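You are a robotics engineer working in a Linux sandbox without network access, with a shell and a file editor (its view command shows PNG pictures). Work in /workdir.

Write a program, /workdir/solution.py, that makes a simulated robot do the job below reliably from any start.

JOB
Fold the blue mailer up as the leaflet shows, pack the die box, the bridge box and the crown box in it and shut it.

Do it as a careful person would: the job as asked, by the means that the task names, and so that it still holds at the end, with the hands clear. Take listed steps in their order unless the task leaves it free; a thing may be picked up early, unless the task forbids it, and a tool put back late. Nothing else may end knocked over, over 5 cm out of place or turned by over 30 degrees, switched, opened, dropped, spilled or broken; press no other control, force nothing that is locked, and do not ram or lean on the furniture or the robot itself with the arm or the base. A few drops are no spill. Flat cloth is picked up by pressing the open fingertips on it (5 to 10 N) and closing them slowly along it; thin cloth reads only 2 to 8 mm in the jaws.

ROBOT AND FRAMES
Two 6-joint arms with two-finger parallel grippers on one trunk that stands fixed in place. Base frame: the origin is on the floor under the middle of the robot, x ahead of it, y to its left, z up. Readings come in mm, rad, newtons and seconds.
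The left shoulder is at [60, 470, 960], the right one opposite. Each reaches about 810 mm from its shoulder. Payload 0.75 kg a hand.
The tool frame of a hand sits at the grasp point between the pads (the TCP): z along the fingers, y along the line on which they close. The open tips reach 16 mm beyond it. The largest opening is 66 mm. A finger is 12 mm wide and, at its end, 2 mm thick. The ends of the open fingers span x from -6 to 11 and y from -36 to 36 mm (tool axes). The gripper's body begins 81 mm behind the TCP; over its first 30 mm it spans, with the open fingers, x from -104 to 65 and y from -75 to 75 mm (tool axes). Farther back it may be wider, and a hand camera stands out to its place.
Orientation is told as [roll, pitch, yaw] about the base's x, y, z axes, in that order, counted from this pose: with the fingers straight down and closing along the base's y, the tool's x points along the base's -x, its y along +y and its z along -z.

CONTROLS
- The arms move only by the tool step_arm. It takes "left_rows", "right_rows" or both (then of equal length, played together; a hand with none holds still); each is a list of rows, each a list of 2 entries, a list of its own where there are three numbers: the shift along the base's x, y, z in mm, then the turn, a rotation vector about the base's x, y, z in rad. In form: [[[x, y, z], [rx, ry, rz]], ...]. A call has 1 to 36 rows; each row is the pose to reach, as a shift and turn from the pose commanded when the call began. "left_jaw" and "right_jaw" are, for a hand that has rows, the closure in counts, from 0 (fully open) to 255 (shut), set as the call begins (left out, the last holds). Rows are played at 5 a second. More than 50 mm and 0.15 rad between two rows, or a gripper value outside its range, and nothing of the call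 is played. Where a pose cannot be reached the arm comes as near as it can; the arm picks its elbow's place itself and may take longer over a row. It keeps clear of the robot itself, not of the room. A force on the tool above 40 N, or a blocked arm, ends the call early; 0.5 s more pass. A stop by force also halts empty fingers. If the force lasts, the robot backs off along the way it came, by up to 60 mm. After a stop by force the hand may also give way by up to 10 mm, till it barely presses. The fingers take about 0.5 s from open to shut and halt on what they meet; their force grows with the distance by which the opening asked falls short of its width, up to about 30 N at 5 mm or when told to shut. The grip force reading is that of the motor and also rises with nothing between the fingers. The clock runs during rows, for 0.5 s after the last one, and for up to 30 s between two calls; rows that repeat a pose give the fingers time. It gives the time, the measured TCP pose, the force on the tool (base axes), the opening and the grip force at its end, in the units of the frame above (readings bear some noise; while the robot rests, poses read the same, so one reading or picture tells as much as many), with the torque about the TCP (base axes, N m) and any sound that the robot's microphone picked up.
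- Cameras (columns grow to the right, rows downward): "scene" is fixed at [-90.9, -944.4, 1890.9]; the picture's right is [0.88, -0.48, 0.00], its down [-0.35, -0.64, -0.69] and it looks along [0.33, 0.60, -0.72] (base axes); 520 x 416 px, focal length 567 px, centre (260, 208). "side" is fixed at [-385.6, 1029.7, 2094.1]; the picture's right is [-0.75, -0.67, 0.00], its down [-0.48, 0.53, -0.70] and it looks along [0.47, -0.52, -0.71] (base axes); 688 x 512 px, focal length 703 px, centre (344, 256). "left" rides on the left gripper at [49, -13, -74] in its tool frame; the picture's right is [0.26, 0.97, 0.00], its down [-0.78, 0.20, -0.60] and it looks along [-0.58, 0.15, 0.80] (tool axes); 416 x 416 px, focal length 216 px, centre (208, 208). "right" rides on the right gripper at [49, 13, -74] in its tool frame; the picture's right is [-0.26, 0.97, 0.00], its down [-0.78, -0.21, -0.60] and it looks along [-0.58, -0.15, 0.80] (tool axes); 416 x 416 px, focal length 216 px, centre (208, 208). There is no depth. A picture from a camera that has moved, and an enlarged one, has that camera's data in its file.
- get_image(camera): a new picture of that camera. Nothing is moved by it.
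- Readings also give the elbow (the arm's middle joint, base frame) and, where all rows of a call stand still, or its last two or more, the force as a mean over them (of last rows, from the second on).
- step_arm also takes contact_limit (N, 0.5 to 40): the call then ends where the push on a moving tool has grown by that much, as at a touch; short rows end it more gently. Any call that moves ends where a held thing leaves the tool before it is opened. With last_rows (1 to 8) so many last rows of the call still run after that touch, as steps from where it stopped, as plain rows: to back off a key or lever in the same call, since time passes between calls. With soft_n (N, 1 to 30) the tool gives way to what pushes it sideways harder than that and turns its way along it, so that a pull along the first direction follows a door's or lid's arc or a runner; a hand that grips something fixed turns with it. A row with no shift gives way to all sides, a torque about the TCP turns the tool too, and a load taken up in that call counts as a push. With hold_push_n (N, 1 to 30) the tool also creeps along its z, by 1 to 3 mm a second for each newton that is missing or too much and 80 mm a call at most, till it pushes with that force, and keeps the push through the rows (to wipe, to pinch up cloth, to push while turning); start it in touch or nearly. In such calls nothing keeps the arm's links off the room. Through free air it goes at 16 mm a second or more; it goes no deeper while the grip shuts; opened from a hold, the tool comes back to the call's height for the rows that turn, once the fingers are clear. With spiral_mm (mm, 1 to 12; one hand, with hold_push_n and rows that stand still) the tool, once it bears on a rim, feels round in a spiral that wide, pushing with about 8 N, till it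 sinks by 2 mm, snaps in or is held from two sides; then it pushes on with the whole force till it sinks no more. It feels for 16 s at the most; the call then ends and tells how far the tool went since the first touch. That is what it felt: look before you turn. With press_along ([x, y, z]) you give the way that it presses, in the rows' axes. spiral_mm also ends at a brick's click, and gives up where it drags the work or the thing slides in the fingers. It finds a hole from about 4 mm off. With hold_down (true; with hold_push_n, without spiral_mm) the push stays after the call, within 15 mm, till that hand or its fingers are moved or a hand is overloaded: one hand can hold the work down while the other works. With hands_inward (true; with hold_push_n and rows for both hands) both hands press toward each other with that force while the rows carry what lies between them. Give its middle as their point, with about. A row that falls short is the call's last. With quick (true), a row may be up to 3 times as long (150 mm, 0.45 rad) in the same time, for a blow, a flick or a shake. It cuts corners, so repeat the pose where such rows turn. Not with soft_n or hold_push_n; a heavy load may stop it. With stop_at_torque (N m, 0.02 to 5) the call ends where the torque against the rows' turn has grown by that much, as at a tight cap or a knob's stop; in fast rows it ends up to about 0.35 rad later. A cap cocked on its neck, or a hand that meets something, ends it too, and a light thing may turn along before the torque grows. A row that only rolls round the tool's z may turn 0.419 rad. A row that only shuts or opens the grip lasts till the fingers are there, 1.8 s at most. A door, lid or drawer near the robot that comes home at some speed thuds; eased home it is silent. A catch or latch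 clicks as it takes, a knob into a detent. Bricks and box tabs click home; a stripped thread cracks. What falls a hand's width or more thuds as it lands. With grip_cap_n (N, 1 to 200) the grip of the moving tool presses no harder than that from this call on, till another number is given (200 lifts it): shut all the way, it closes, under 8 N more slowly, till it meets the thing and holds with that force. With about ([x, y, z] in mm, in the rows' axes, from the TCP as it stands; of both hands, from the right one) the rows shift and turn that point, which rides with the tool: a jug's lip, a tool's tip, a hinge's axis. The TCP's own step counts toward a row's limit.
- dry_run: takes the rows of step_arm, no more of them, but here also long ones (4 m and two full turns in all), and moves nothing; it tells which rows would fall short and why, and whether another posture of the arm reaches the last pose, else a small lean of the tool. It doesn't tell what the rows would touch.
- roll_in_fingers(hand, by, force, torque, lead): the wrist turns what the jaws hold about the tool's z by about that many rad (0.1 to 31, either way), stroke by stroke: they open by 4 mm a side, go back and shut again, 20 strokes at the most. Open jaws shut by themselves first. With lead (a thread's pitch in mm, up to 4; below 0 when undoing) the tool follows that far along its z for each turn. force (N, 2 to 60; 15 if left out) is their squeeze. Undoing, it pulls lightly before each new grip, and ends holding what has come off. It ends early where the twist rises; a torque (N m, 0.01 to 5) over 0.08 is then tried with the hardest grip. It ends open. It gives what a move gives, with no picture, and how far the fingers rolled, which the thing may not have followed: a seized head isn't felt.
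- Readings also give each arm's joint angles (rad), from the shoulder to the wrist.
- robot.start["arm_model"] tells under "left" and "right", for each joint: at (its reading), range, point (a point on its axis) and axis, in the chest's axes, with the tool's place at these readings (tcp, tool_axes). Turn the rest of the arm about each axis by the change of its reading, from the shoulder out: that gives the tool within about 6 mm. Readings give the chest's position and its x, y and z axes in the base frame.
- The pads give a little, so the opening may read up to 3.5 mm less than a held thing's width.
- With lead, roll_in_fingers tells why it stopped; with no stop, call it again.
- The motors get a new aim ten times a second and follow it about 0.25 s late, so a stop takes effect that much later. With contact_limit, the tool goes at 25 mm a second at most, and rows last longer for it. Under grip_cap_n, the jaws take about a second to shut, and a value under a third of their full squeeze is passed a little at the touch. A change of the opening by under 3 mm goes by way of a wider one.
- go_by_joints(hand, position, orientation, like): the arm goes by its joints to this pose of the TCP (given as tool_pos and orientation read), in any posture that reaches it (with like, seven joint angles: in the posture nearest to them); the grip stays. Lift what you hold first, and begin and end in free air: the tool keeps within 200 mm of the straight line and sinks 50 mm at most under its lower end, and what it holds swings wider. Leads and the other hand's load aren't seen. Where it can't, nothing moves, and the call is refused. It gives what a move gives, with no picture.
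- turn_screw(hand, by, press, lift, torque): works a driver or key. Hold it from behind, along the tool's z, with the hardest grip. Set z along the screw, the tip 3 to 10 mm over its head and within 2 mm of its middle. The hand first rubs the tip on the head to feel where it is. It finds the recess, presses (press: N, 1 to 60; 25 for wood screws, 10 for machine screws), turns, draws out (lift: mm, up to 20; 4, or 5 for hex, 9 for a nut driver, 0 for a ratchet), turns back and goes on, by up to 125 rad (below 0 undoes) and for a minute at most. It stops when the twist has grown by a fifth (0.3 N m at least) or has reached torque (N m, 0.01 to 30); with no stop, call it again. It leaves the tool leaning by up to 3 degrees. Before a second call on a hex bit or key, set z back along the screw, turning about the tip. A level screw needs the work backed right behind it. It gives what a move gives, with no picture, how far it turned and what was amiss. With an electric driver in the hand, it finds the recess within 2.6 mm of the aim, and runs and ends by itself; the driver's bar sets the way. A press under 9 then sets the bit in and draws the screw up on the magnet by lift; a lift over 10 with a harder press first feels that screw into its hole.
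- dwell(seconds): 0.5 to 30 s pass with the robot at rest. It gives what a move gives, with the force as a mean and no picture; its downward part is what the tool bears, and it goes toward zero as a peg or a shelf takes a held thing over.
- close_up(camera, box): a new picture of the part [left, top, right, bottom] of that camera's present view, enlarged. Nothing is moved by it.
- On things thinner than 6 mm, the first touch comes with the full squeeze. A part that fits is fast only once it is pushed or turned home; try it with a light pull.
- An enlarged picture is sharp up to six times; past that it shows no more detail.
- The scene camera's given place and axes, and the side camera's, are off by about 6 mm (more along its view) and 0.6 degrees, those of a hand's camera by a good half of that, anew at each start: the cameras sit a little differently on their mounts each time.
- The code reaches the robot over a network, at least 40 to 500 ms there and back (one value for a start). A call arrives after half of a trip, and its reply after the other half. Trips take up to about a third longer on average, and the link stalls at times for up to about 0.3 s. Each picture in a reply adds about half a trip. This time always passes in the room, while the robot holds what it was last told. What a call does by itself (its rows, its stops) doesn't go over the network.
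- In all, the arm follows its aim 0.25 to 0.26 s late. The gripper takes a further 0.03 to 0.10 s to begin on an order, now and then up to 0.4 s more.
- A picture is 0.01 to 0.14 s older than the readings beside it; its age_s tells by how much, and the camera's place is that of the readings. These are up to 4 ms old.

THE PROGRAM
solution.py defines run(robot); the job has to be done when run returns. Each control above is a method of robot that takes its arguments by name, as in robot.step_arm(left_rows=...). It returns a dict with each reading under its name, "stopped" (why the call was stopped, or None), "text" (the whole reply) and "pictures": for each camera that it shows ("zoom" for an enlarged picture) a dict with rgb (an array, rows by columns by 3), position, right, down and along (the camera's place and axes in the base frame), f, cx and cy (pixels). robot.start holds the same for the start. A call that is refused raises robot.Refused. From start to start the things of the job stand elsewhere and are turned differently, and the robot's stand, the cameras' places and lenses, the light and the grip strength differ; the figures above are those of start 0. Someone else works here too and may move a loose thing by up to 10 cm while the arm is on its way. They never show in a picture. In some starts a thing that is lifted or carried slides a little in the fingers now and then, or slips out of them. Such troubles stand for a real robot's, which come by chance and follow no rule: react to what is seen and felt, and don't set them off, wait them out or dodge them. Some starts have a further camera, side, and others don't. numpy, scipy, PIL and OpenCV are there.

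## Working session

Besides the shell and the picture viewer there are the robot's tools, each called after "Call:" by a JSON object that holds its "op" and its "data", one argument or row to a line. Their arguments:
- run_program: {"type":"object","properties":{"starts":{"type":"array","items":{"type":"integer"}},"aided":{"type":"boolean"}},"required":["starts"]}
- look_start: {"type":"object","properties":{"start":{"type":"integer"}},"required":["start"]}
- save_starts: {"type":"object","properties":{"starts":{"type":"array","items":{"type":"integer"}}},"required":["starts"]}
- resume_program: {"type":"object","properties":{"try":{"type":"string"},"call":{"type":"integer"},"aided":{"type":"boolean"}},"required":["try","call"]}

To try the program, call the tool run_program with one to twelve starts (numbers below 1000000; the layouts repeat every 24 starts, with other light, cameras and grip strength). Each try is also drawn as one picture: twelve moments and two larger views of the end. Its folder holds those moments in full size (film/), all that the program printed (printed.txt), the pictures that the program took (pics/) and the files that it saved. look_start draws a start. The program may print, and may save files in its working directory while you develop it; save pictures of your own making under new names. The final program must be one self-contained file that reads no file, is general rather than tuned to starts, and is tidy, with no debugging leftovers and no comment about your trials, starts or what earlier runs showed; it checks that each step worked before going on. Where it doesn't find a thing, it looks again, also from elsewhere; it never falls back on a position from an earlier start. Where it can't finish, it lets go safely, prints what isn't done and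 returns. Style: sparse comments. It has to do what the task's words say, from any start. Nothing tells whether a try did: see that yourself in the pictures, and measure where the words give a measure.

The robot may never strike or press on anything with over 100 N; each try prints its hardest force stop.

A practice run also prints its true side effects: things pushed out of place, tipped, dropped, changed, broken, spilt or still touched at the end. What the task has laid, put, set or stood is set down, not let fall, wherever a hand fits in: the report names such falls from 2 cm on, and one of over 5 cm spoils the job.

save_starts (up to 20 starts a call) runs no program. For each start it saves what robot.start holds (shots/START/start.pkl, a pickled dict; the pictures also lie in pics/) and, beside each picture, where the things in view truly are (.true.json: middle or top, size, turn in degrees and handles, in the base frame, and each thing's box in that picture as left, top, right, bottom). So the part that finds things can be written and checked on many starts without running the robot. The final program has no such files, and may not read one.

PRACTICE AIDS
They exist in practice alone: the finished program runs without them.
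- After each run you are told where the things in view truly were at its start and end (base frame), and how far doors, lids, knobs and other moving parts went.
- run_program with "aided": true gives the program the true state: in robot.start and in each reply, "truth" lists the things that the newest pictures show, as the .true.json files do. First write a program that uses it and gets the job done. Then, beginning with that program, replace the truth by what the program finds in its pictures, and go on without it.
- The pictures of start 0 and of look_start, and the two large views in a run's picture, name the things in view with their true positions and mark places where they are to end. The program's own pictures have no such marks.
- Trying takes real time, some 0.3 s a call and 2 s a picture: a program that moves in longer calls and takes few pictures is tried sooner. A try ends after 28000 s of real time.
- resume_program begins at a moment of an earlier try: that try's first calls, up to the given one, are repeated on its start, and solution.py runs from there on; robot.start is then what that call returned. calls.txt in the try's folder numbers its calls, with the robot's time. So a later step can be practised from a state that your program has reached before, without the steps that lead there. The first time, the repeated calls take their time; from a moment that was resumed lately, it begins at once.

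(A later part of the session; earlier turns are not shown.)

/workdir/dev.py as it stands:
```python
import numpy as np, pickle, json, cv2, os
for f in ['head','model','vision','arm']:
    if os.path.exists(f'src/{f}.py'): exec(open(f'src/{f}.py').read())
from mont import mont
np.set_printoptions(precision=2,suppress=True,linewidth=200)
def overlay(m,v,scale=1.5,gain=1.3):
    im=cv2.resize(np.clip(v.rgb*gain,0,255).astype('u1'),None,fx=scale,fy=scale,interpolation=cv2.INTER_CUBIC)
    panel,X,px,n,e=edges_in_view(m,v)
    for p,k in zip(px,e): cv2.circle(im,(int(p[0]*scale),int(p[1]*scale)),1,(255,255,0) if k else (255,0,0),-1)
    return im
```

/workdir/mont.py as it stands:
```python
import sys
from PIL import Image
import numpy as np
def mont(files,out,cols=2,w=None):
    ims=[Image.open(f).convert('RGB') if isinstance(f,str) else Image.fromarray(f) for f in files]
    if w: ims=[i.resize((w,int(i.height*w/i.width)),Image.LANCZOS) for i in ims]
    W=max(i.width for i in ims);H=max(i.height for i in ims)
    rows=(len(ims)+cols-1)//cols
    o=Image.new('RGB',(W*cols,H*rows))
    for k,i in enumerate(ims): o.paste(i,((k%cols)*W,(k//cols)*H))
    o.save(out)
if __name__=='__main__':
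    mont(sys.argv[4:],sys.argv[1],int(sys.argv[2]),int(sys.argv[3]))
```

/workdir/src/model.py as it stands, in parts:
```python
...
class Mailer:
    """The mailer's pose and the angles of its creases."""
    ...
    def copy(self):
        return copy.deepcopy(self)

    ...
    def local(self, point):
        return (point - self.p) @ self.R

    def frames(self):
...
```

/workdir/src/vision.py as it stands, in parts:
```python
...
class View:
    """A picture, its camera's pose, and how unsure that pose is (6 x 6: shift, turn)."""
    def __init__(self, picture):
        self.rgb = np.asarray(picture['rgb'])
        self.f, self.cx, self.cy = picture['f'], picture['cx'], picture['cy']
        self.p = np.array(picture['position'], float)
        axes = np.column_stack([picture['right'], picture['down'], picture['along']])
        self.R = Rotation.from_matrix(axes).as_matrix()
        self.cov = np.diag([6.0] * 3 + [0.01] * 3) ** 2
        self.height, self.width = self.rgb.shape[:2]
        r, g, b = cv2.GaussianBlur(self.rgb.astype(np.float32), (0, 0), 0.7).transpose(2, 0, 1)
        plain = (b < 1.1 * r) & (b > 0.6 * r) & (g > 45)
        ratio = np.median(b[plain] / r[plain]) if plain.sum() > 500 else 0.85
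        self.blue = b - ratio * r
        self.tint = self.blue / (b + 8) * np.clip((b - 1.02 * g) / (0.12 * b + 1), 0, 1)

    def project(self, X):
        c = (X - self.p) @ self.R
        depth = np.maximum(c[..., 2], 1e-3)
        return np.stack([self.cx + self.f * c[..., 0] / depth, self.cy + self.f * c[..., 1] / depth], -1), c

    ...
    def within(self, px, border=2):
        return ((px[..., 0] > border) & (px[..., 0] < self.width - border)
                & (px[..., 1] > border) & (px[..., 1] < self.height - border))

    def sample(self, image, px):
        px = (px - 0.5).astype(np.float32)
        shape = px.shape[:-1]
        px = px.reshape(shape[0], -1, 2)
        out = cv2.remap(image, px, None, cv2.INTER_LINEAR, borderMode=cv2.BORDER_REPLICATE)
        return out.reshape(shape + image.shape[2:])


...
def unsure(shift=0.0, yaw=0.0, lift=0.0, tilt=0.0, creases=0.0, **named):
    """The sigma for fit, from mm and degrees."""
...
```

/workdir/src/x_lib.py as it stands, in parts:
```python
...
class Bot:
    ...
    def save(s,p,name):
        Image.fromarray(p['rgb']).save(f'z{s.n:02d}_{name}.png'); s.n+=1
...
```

```bash
cd /workdir
cat > src/head.py <<'E'
import copy

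import cv2
import numpy as np
from scipy.optimize import least_squares
from scipy.spatial.transform import Rotation

UP = np.array([0, 0, 1.0])


class Trouble(Exception):
    """A step that could not be done."""


def turn(vector):
    return Rotation.from_rotvec(vector).as_matrix()


def rotvec(R):
    return Rotation.from_matrix(R).as_rotvec()


def unit(v):
    v = np.asarray(v, float)
    return v / np.linalg.norm(v)


def cos(degrees):
    return np.cos(np.radians(degrees))


def sin(degrees):
    return np.sin(np.radians(degrees))


E
cat > src/arm.py <<'E'
# ---------------------------------------------------------------- the arms
TOOL_DOWN = np.diag([-1.0, 1, -1])
TIP = np.array([3.2, 0, 16.0])
OPEN = 66.0


def _spin(axis, a):
    c, s = np.cos(a), np.sin(a)
    return np.array({'x': [[1, 0, 0], [0, c, -s], [0, s, c]], 'y': [[c, 0, s], [0, 1, 0], [-s, 0, c]],
                     'z': [[c, -s, 0], [s, c, 0], [0, 0, 1]]}[axis])


def pointing(heading, dip=90, roll=0):
    """Tool axes with the fingers at this heading and dip; without roll they close level, across the heading."""
    heading, dip, roll = np.radians([heading, dip, roll])
    return _spin('z', heading) @ _spin('y', dip - np.pi / 2) @ TOOL_DOWN @ _spin('z', roll)


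class Arm:
    """One arm. Joints: azimuth, shoulder, elbow, forearm roll, wrist pitch, wrist roll.

    Its poses are those of the point midway between the fingertips, corrected by the calibration."""
    LOW = np.array([-3.0, -1.78, 0.3, -3.0, 0.12, -3.0])
    HIGH = np.array([3.0, 1.2, 3.05, 3.0, 2.15, 3.0])
    STIFFNESS = np.array([43, 265, 227, 10.4, 37, 10.4])
    UPPER, FORE, HAND = 305.94, 300.0, 199.7
    BEND = np.arctan2(60, 300)
    FLANGE = np.array([[0, 0, 1.0], [0, 1, 0], [-1, 0, 0]])

    def __init__(self, name, start):
        self.name, self.side = name, 1 if name == 'left' else -1
        self.shoulder = np.array(start['chest position']) + [60, 470 * self.side, 0]
        self.offset, self.mount = np.zeros(6), np.zeros(6)
        self.read(start)
        self.restart(self.tool(self.q))

    def read(self, reply):
        s = -self.side
        self.q = np.array(reply[self.name + '_joint angles'])[[0, 1, 3, 4, 5, 6]] * [s, 1, 1, s, 1, s]
        self.width = reply[self.name + '_grip_width']
        self.told = (np.array(reply[self.name + '_tool_pos']),
                     Rotation.from_euler('xyz', reply[self.name + '_orientation']).as_matrix() @ TOOL_DOWN)

    def restart(self, sent):
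        self.sent, self.goal = sent, self.q.copy()
        self.way, self.trim, self.force = np.zeros(6), np.zeros(6), np.zeros(3)

    def chain(self, q):
        """Elbow, wrist and the tool's axes."""
        R = _spin('z', q[0])
        elbow = self.shoulder + R @ _spin('y', q[1] + self.BEND)[:, 2] * self.UPPER
        R = R @ _spin('y', q[1] + q[2] - np.pi / 2)
        return elbow, elbow + R[:, 0] * self.FORE, R @ _spin('x', q[3]) @ _spin('y', q[4]) @ _spin('x', q[5]) @ self.FLANGE

    def tool(self, q):
        _, wrist, R = self.chain(q)
        return wrist + R[:, 2] * self.HAND, R

    def pose(self, q):
        p, R = self.tool(q + self.offset)
        return p + R @ TIP, R

    @property
    def p(self):
        return self.pose(self.q)[0]

    @property
    def R(self):
        return self.pose(self.q)[1]

    @property
    def aim(self):
        return self.pose(self.goal)

    def joints(self, p, R):
        d = p - R @ TIP - R[:, 2] * self.HAND - self.shoulder
        a, b, reach = self.UPPER, self.FORE, np.linalg.norm(d)
        lift = np.arccos(np.clip((a * a + reach * reach - b * b) / (2 * a * reach), -1, 1))
        bend = np.arccos(np.clip((reach * reach - a * a - b * b) / (2 * a * b), -1, 1))
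        q = [np.arctan2(d[1], d[0]), np.arctan2(np.hypot(d[0], d[1]), d[2]) - lift - self.BEND, bend + self.BEND]
        W = (_spin('z', q[0]) @ _spin('y', q[1] + q[2] - np.pi / 2)).T @ R @ self.FLANGE.T
        wrist = [np.arctan2(W[1, 0], -W[2, 0]), np.arccos(np.clip(W[0, 0], -1, 1)), np.arctan2(W[0, 1], W[0, 2])]
        return np.array(q + wrist) - self.offset

    def room(self, poses):
        """How far, in rad, these poses in a row stay from the joints' limits."""
        q = np.unwrap([self.joints(*pose[:2]) for pose in poses], axis=0)
        return min((q - self.LOW).min(), (self.HIGH - q).min())

    def torque(self, q, force):
        here = self.pose(q)[0]
        return np.array([(self.pose(q + 1e-3 * e)[0] - here) @ force for e in np.eye(6)])

    def command(self, q, force):
        """Takes q as the next goal; gives the pose to ask for, allowing for sag, friction and a force to exert."""
        elbow, wrist, R = self.chain(q)
        out = np.array([np.cos(q[0]), np.sin(q[0]), 0])
        upper, fore, hand = (elbow - self.shoulder) @ out, (wrist - elbow) @ out, R[:, 2] @ out
        sag = np.array([0, 0.0564 * upper + 0.0386 * fore + 2.84 * hand, 0.0273 * fore + 2 * hand, 0, 0, 0])
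        sag[3:5] = 5 * np.hypot(*R[:2, 2]) * np.array([0, np.cos(q[3])])
        friction = np.array([5.4, 0.5 + 0.53 * abs(sag[1]), 6.9, 2.5, 2.2, 5.0])
        spring = self.torque(q, force) / self.STIFFNESS if force.any() else 0
        self.way = np.clip(self.way + (q - self.goal) / 0.0015, -1, 1)
        self.trim *= np.exp(-np.abs(q - self.goal) / 0.15)
        self.goal, self.force = q, force
        return self.tool(q + (self.way * friction - sag) / 1000 + spring + self.trim)

    def between(self, a, b, t):
        """The pose at share t of the way between two sets of joint angles."""
        (p0, R0), (p1, R1) = self.pose(a), self.pose(b)
        if np.abs(b - a)[3:].max() < 0.8:
            R = turn(t * rotvec(R1 @ R0.T)) @ R0
        else:
            R = self.pose(a + t * (b - a))[1]
        return p0 + t * (p1 - p0), R

    def camera(self, picture):
        """Where the hand's camera is said to sit, in tool axes."""
        p, R = self.told
        axes = np.column_stack([picture['right'], picture['down'], picture['along']])
        return (np.array(picture['position']) - p) @ R, Rotation.from_matrix(R.T @ axes).as_matrix()


def counts(width):
    return int(np.interp(width, [0, 0.5, 4, 14, 25, 45, 56, OPEN], [255, 250, 240, 200, 160, 80, 40, 0]))


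class Body:
    """Both arms, moved along fingertip poses (place, axes) or (place, axes, force to exert)."""

    def __init__(self, robot):
        self.robot = robot
        self.left, self.right = self.arms = [Arm(name, robot.start) for name in ('left', 'right')]

    def call(self, control, **arguments):
        reply = getattr(self.robot, control)(**arguments)
        if 'left_tool_pos' in reply:
            for arm in self.arms:
                arm.read(reply)
        return reply

    def jump(self, arm, p, R):
        """Goes by the joints, in free air; afterwards the commanded pose is known for sure."""
        q = arm.joints(p, R)
        p, R = arm.tool(q)
        s = -arm.side
        self.call('go_by_joints', hand=arm.name, position=p.tolist(), like=np.insert(q * [s, 1, 1, s, 1, s], 2, 0).tolist(),
                  orientation=Rotation.from_matrix(R @ TOOL_DOWN).as_euler('xyz').tolist())
        arm.restart((p, R))

    def move(self, paths, speed=140, jaws=None, rest=0, **options):
        """paths: for each arm a list of poses; the arms go through theirs in step. jaws: openings in mm."""
        plans = {arm: [] for arm in paths}
        for k in range(max(map(len, paths.values()))):
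            legs, rows = {}, 1
            for arm, path in paths.items():
                p, R, *force = path[min(k, len(path) - 1)]
                q0, f0 = plans[arm][-1] if plans[arm] else (arm.goal, arm.force)
                q = arm.joints(np.asarray(p, float), R)
                if np.linalg.norm(arm.pose(q)[0] - p) > 3:
                    raise Trouble(f'the {arm.name} arm cannot reach {np.round(p)}')
                legs[arm] = q0, q, f0, np.array(force[0] if force else np.zeros(3), float)
                probes = [arm.between(q0, q, t) for t in np.linspace(0, 1, 5)]
                swing = 4 * max(np.linalg.norm(rotvec(b[1] @ a[1].T)) for a, b in zip(probes, probes[1:]))
                rows = max(rows, swing / min(0.115, speed / 700), np.linalg.norm(p - probes[0][0]) / (speed / 5),
                           np.linalg.norm(legs[arm][3] - f0) / 4)
            rows = int(np.ceil(rows))
            for arm, (q0, q, f0, f) in legs.items():
                plans[arm] += [(arm.joints(*arm.between(q0, q, t)), f0 + t * (f - f0)) for t in np.arange(1, rows + 1) / rows]
        poses = {arm: [arm.command(*step) for step in plan + plan[-1:] * rest] for arm, plan in plans.items()}
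        options.update({arm.name + '_jaw': counts(width) for arm, width in (jaws or {}).items()})
        self.play(poses, options)

    def play(self, poses, options):
        def gap(a, b):
            return max(np.linalg.norm(a[0] - b[0]) / 48, np.linalg.norm(rotvec(a[1] @ b[1].T)) / 0.145)

        while any(poses.values()):
            rows, last = {arm: [] for arm in poses}, {arm: arm.sent for arm in poses}
            for _ in range(36):
                if not any(poses.values()) or any(r and np.linalg.norm(r[-1][1]) > 2.8 for r in rows.values()):
                    break
                share = 1 / np.ceil(max(gap(poses[arm][0], last[arm]) for arm in poses) + 1e-9)
                for arm in poses:
                    (p0, R0), (p, R) = last[arm], poses[arm].pop(0) if share == 1 else poses[arm][0]
                    p, R = last[arm] = p0 + share * (p - p0), turn(share * rotvec(R @ R0.T)) @ R0
                    rows[arm].append([(p - arm.sent[0]).tolist(), rotvec(R @ arm.sent[1].T).tolist()])
            reply = self.call('step_arm', **{arm.name + '_rows': rows[arm] for arm in rows}, **options)
            short = [key for key in reply if 'out of reach' in key or 'short' in key]
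            for arm in poses:
                arm.sent = last[arm]
            if reply['stopped'] or short:
                for arm in poses:
                    arm.restart(arm.told)
                raise Trouble(f"a move was cut short: {reply['stopped'] or short[0]}")

    def settle(self, *arms, within=1.2):
        """Works off what the joints still lack of their goals."""
        for _ in range(3):
            poses = {}
            for arm in arms:
                if np.linalg.norm(arm.p - arm.aim[0]) > within:
                    lack = arm.goal - arm.q
                    off = np.abs(lack) > 0.0012
                    onward = np.sign(lack) * arm.way > 0.5
                    arm.trim += np.clip(lack, -0.03, 0.03) * (off & onward)
                    arm.way = np.where(off, np.sign(lack), arm.way)
                    poses[arm] = [arm.command(arm.goal, arm.force)]
            if not poses:
                break
            self.play(poses, {})

    def grip(self, arm, width, **options):
        self.move({arm: [(*arm.aim, arm.force)]}, jaws={arm: width}, rest=1, **options)


E
cat > src/calib.py <<'E'
# ---------------------------------------------------------------- calibration
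def _finger_edges():
    """Points on the outline of the open fingers, and the way that their edges run, in tool axes."""
    points, ways = [], []
    for s in (1, -1):
        for start, way, steps in (((-1.67, 32.85, 16), (1, 0, 0), np.linspace(1.5, 8.2, 6)),
                                  ((-1.67, 32.85, 16), (-0.359, 0.097, -1), np.linspace(2, 30, 8)),
                                  ((8.05, 35.03, 16), (0.199, 0.434, -1), np.linspace(2, 30, 8))):
            points += [(start + t * np.array(way)) * [1, s, 1] for t in steps]
            ways += [unit(way) * [1, s, 1]] * len(steps)
    return np.array(points), np.array(ways)


FINGER_POINTS, FINGER_WAYS = _finger_edges()
MOUNT_SIGMA = np.array([4.0] * 3 + [0.005] * 3)
OFFSET_SIGMA = np.array([0.01] * 3 + [0.06] * 3)


def mounted(place, mount):
    return place[0] + mount[:3], turn(mount[3:]) @ place[1]


def finger_errors(views, place):
    """Finds the fingers' outline in a hand's pictures; gives a function from the mount to the misfit."""
    eye = copy.copy(views[0])
    grey = cv2.GaussianBlur(np.max([v.rgb.max(2) for v in views], 0).astype(np.float32), (0, 0), 0.6)
    light = np.minimum(grey, 3 * np.percentile(grey, 10) + 40)

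    def outline(mount):
        eye.p, eye.R = mounted(place, mount)
        px = eye.project(FINGER_POINTS)[0]
        along = eye.project(FINGER_POINTS + 0.1 * FINGER_WAYS)[0] - px
        normal = along[:, ::-1] * [1, -1] / np.linalg.norm(along, axis=1)[:, None]
        inward = eye.project(FINGER_POINTS * [0, 0, 1] + np.sign(FINGER_POINTS) * [0, 36, 0] + [3, 0, -12])[0] - px
        top = np.tile(np.arange(22) >= 14, 2)
        return px, normal * -np.sign(np.where(top, normal[:, 1], (normal * inward).sum(1)))[:, None]

    def misfit(mount):
        px, normal = outline(mount)
        return ((px - seen) * normal).sum(1) / 1.0

    mount = np.zeros(6)
    for reach in (22, 12, 6, 3, 2):
        px, normal = outline(mount)
        steps = np.arange(-reach - 1, reach + 1.1, 0.25)
        profile = eye.sample(light if reach > 3 else grey, px[:, None] + normal[:, None] * steps[:, None])
        rise = profile[:, 8:] - profile[:, :-8]
        rise = np.maximum(rise - 0.7 * rise.max(1, keepdims=True), 0) + 1e-9
        seen = px + normal * (rise @ steps[4:-4] / rise.sum(1))[:, None]
        mount = least_squares(lambda m: np.r_[misfit(m), m / MOUNT_SIGMA], mount, x_scale=MOUNT_SIGMA, loss='soft_l1').x
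    return misfit, mount


def adjust(arms, mailer, shots, fingers):
    """Finds the joints' offsets, the cameras' mounts and the blank's place that explain the shots best.

    A shot is an arm, its joint readings, its camera's nominal place and a view fitted to the blank."""
    roots = [np.linalg.cholesky(np.linalg.inv(view.cov_after + np.diag([0.5] * 3 + [0.002] * 3) ** 2)).T
             for *_, view in shots]
    sigma = np.r_[np.tile(np.r_[OFFSET_SIGMA, MOUNT_SIGMA], 2), 30, 30, 0.1]

    def errors(x):
        own = dict(zip(arms, x[:24].reshape(2, 12)))
        W, shift = turn([0, 0, x[26]]), np.r_[x[24:26], 0]
        out = [x / sigma] + [fingers[arm](own[arm][6:]) for arm in fingers]
        for (arm, q, place, view), root in zip(shots, roots):
            p, R = arm.tool(q + own[arm][:6])
            cp, cR = mounted(place, own[arm][6:])
            out.append(root @ np.r_[mailer.p + shift + W @ (view.p - mailer.p) - p - R @ cp, rotvec(W @ view.R @ (R @ cR).T)])
        return np.concatenate(out)

    start = np.r_[np.concatenate([np.r_[arm.offset, arm.mount] for arm in arms]), 0, 0, 0]
    best = least_squares(errors, start, x_scale=sigma, loss='soft_l1', f_scale=1.5)
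    for arm, x in zip(arms, best.x[:24].reshape(2, 12)):
        arm.offset, arm.mount = x[:6], x[6:]
    mailer.p, mailer.R = mailer.p + np.r_[best.x[24:26], 0], turn([0, 0, best.x[26]]) @ mailer.R
    return np.sqrt((best.fun[-6 * len(shots):].reshape(-1, 6) ** 2).mean(1))


E
cat >> src/vision.py <<'E'
def locate(mailer, views, yaws, scale=4.0):
    """Searches the whole table for the mailer's silhouette; gives the best match and how well it matches."""
    xs, ys = np.arange(-100, 1000, scale), np.arange(-600, 900, scale)
    grid = np.stack(np.broadcast_arrays(xs[:, None], ys, TABLE + CARD), -1)
    maps = []
    for view in views:
        px, c = view.project(grid)
        seen = view.within(px) & (c[..., 2] > 30)
        px = np.clip(px, -5, 2000)
        blue, hidden = view.sample(view.tint, px) > 0.25, view.sample(view.dark, px) > 0.5
        maps.append((seen * np.where(blue, 1, np.where(hidden, -0.1, -1))).astype(np.float32))
    half, best = int(330 / scale), (-1, mailer)
    for yaw in yaws:
        trial = mailer.copy()
        trial.R = turn([0, 0, yaw])
        Rs, ps = trial.frames()
        score, area = 0, 0
        for view, seen in zip(views, maps):
            shape = np.zeros((2 * half + 1, 2 * half + 1), np.uint8)
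            for R, p, outline in zip(Rs, ps, OUTLINE):
                d = p + outline @ R[:, :2].T - view.p
                flat = view.p + d * ((TABLE + CARD - view.p[2]) / np.minimum(d[:, 2:], -20)) - trial.p
                cv2.fillConvexPoly(shape, np.round(flat[:, 1::-1] / scale + half).astype(np.int32), 1)
            rim = cv2.dilate(shape, np.ones((9, 9), np.uint8)) - shape
            score = score + cv2.filter2D(seen, -1, shape.astype(np.float32), borderType=cv2.BORDER_CONSTANT)
            score = score - cv2.filter2D(np.maximum(seen, 0), -1, rim.astype(np.float32), borderType=cv2.BORDER_CONSTANT)
            area += int(shape.sum())
        i, j = np.unravel_index(score.argmax(), score.shape)
        if score[i, j] / area > best[0]:
            trial.p = np.array([xs[i], ys[j], TABLE + CARD / 2])
            best = score[i, j] / area, trial
    return best[1], best[0]


E
python - <<'E'
s=open('/workdir/src/vision.py').read()
s=s.replace("""        self.tint = self.blue / (b + 8) * np.clip((b - 1.02 * g) / (0.12 * b + 1), 0, 1)
""","""        self.tint = self.blue / (b + 8) * np.clip((b - 1.02 * g) / (0.12 * b + 1), 0, 1)
        self.dark = ((self.tint < 0.2) & (g < 0.55 * np.percentile(g, 85))).astype(np.float32)
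""")
open('/workdir/src/vision.py','w').write(s)
E
sed -i "s/for f in \['head','model','vision','arm'\]/for f in ['head','model','vision','arm','calib']/" dev.py
cat > t9.py <<'E'
exec(open('dev.py').read())
import time,glob
for s in range(24):
    st=pickle.load(open(f'shots/{s}/start.pkl','rb'))
    t=[t for f in glob.glob(f'shots/{s}/pics/*.true.json') for t in (lambda d:d if isinstance(d,list) else d['things'])(json.load(open(f))) if t['name']=='blue mailer'][0]
    out=''
    for cams in(['scene'],['side']):
        t0=time.time(); m,sc=locate(Mailer(380,180,0),[View(st['pictures'][c]) for c in cams],np.radians(np.arange(-180,180,5)))
        out+=f" | {m.p[:2]-t['centre'][:2]} {np.degrees(m.yaw)-t['yaw']-90:.0f} {sc:.2f}"
    print(s,out,round(time.time()-t0,1))
for s in(16,4,22):
    st,log=pickle.load(open(f'runs/013_start{s}/cal.pkl','rb'))
    for h in('left','right'):
        arm=Arm(h,st); L=[(r,p) for hh,r,c,p in log if hh==h]; arm.read(L[0][0])
        print(s,h,finger_errors([View(p) for r,p in L[:4]],arm.camera(L[0][1]))[1],[d[2][6:9] for d in pickle.load(open('fing.pkl','rb')) if d[:2]==(s,h)])
E
python t9.py
```

```text
0  | [-10.   7.] -1 0.92 | [-10.  11.] -1 0.66 2.8
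1  | [-104.  123.] -98 0.25 | [-4. 11.] 2 0.39 2.3
2  | [-3.  3.] -2 0.88 | [ 5. -9.] -2 0.86 2.2
3  | [-11.  -1.] 1 0.81 | [ 9. -5.] 1 0.76 2.2
4  | [  6. -13.] 1 0.87 | [ 6. -1.] 1 0.74 1.8
5  | [15.  7.] 1 0.92 | [-5.  7.] 1 0.77 2.2
6  | [-6.  1.] -3 0.86 | [  2. -15.] 2 0.87 2.2
7  | [-7.  4.] -1 0.87 | [  1. -12.] -1 0.52 1.9
8  | [13. 16.] -1 0.90 | [-3. -4.] -1 0.92 2.1
9  | [-4. 21.] -1 0.87 | [0. 5.] -1 0.90 1.6
10  | [-15.  -7.] 0 0.91 | [-11.   1.] 0 0.85 2.1
11  | [-9. 14.] -2 0.85 | [ 3. 18.] -2 0.91 2.3
12  | [ 4. -3.] -1 0.90 | [-4.  1.] -1 0.91 2.2
13  | [ -2. -10.] 1 0.88 | [ 2. 10.] 1 0.49 2.0
14  | [ 2. -1.] -1 0.95 | [2. 7.] -1 0.74 2.1
15  | [18.  2.] -2 0.89 | [ 6. -2.] -2 0.85 2.1
16  | [ -6. -21.] 2 0.83 | [-2. -9.] 2 0.93 2.2
17  | [-34.   2.] 1 0.72 | [-2.  6.] 1 0.88 3.3
18  | [3. 6.] -2 0.89 | [-1.  6.] -2 0.83 2.3
19  | [-9. 10.] 1 0.84 | [ -9. -14.] 1 0.95 2.2
20  | [0. 1.] -2 0.86 | [ 0. 13.] -2 0.92 2.2
21  | [ 0. 13.] 0 0.91 | [-156.   17.] 50 0.26 2.1
22  | [-2.  1.] 0 0.90 | [2. 5.] 0 0.81 1.7
23  | [ 4. -3.] 1 0.94 | [0. 1.] 1 0.90 1.7
16 left [-0.31  0.23  0.17  0.    0.   -0.  ] [array([-0.19,  0.18,  0.2 ])]
16 right [-5.52 -1.24  7.51 -0.    0.    0.  ] [array([-6.24, -1.61,  7.52])]
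4 left [-3.06 -1.28  3.88  0.    0.   -0.  ] [array([-1.97, -0.74,  4.4 ])]
4 right [ 0.85  0.53 -0.07  0.   -0.   -0.  ] [array([ 0.53,  0.54, -0.45])]
22 left [-5.02 -0.85  1.64 -0.    0.    0.01] [array([-5.01, -1.48,  2.94])]
22 right [-1.83  3.33  1.93 -0.    0.    0.  ] [array([-2.13,  4.44,  1.88])]
```

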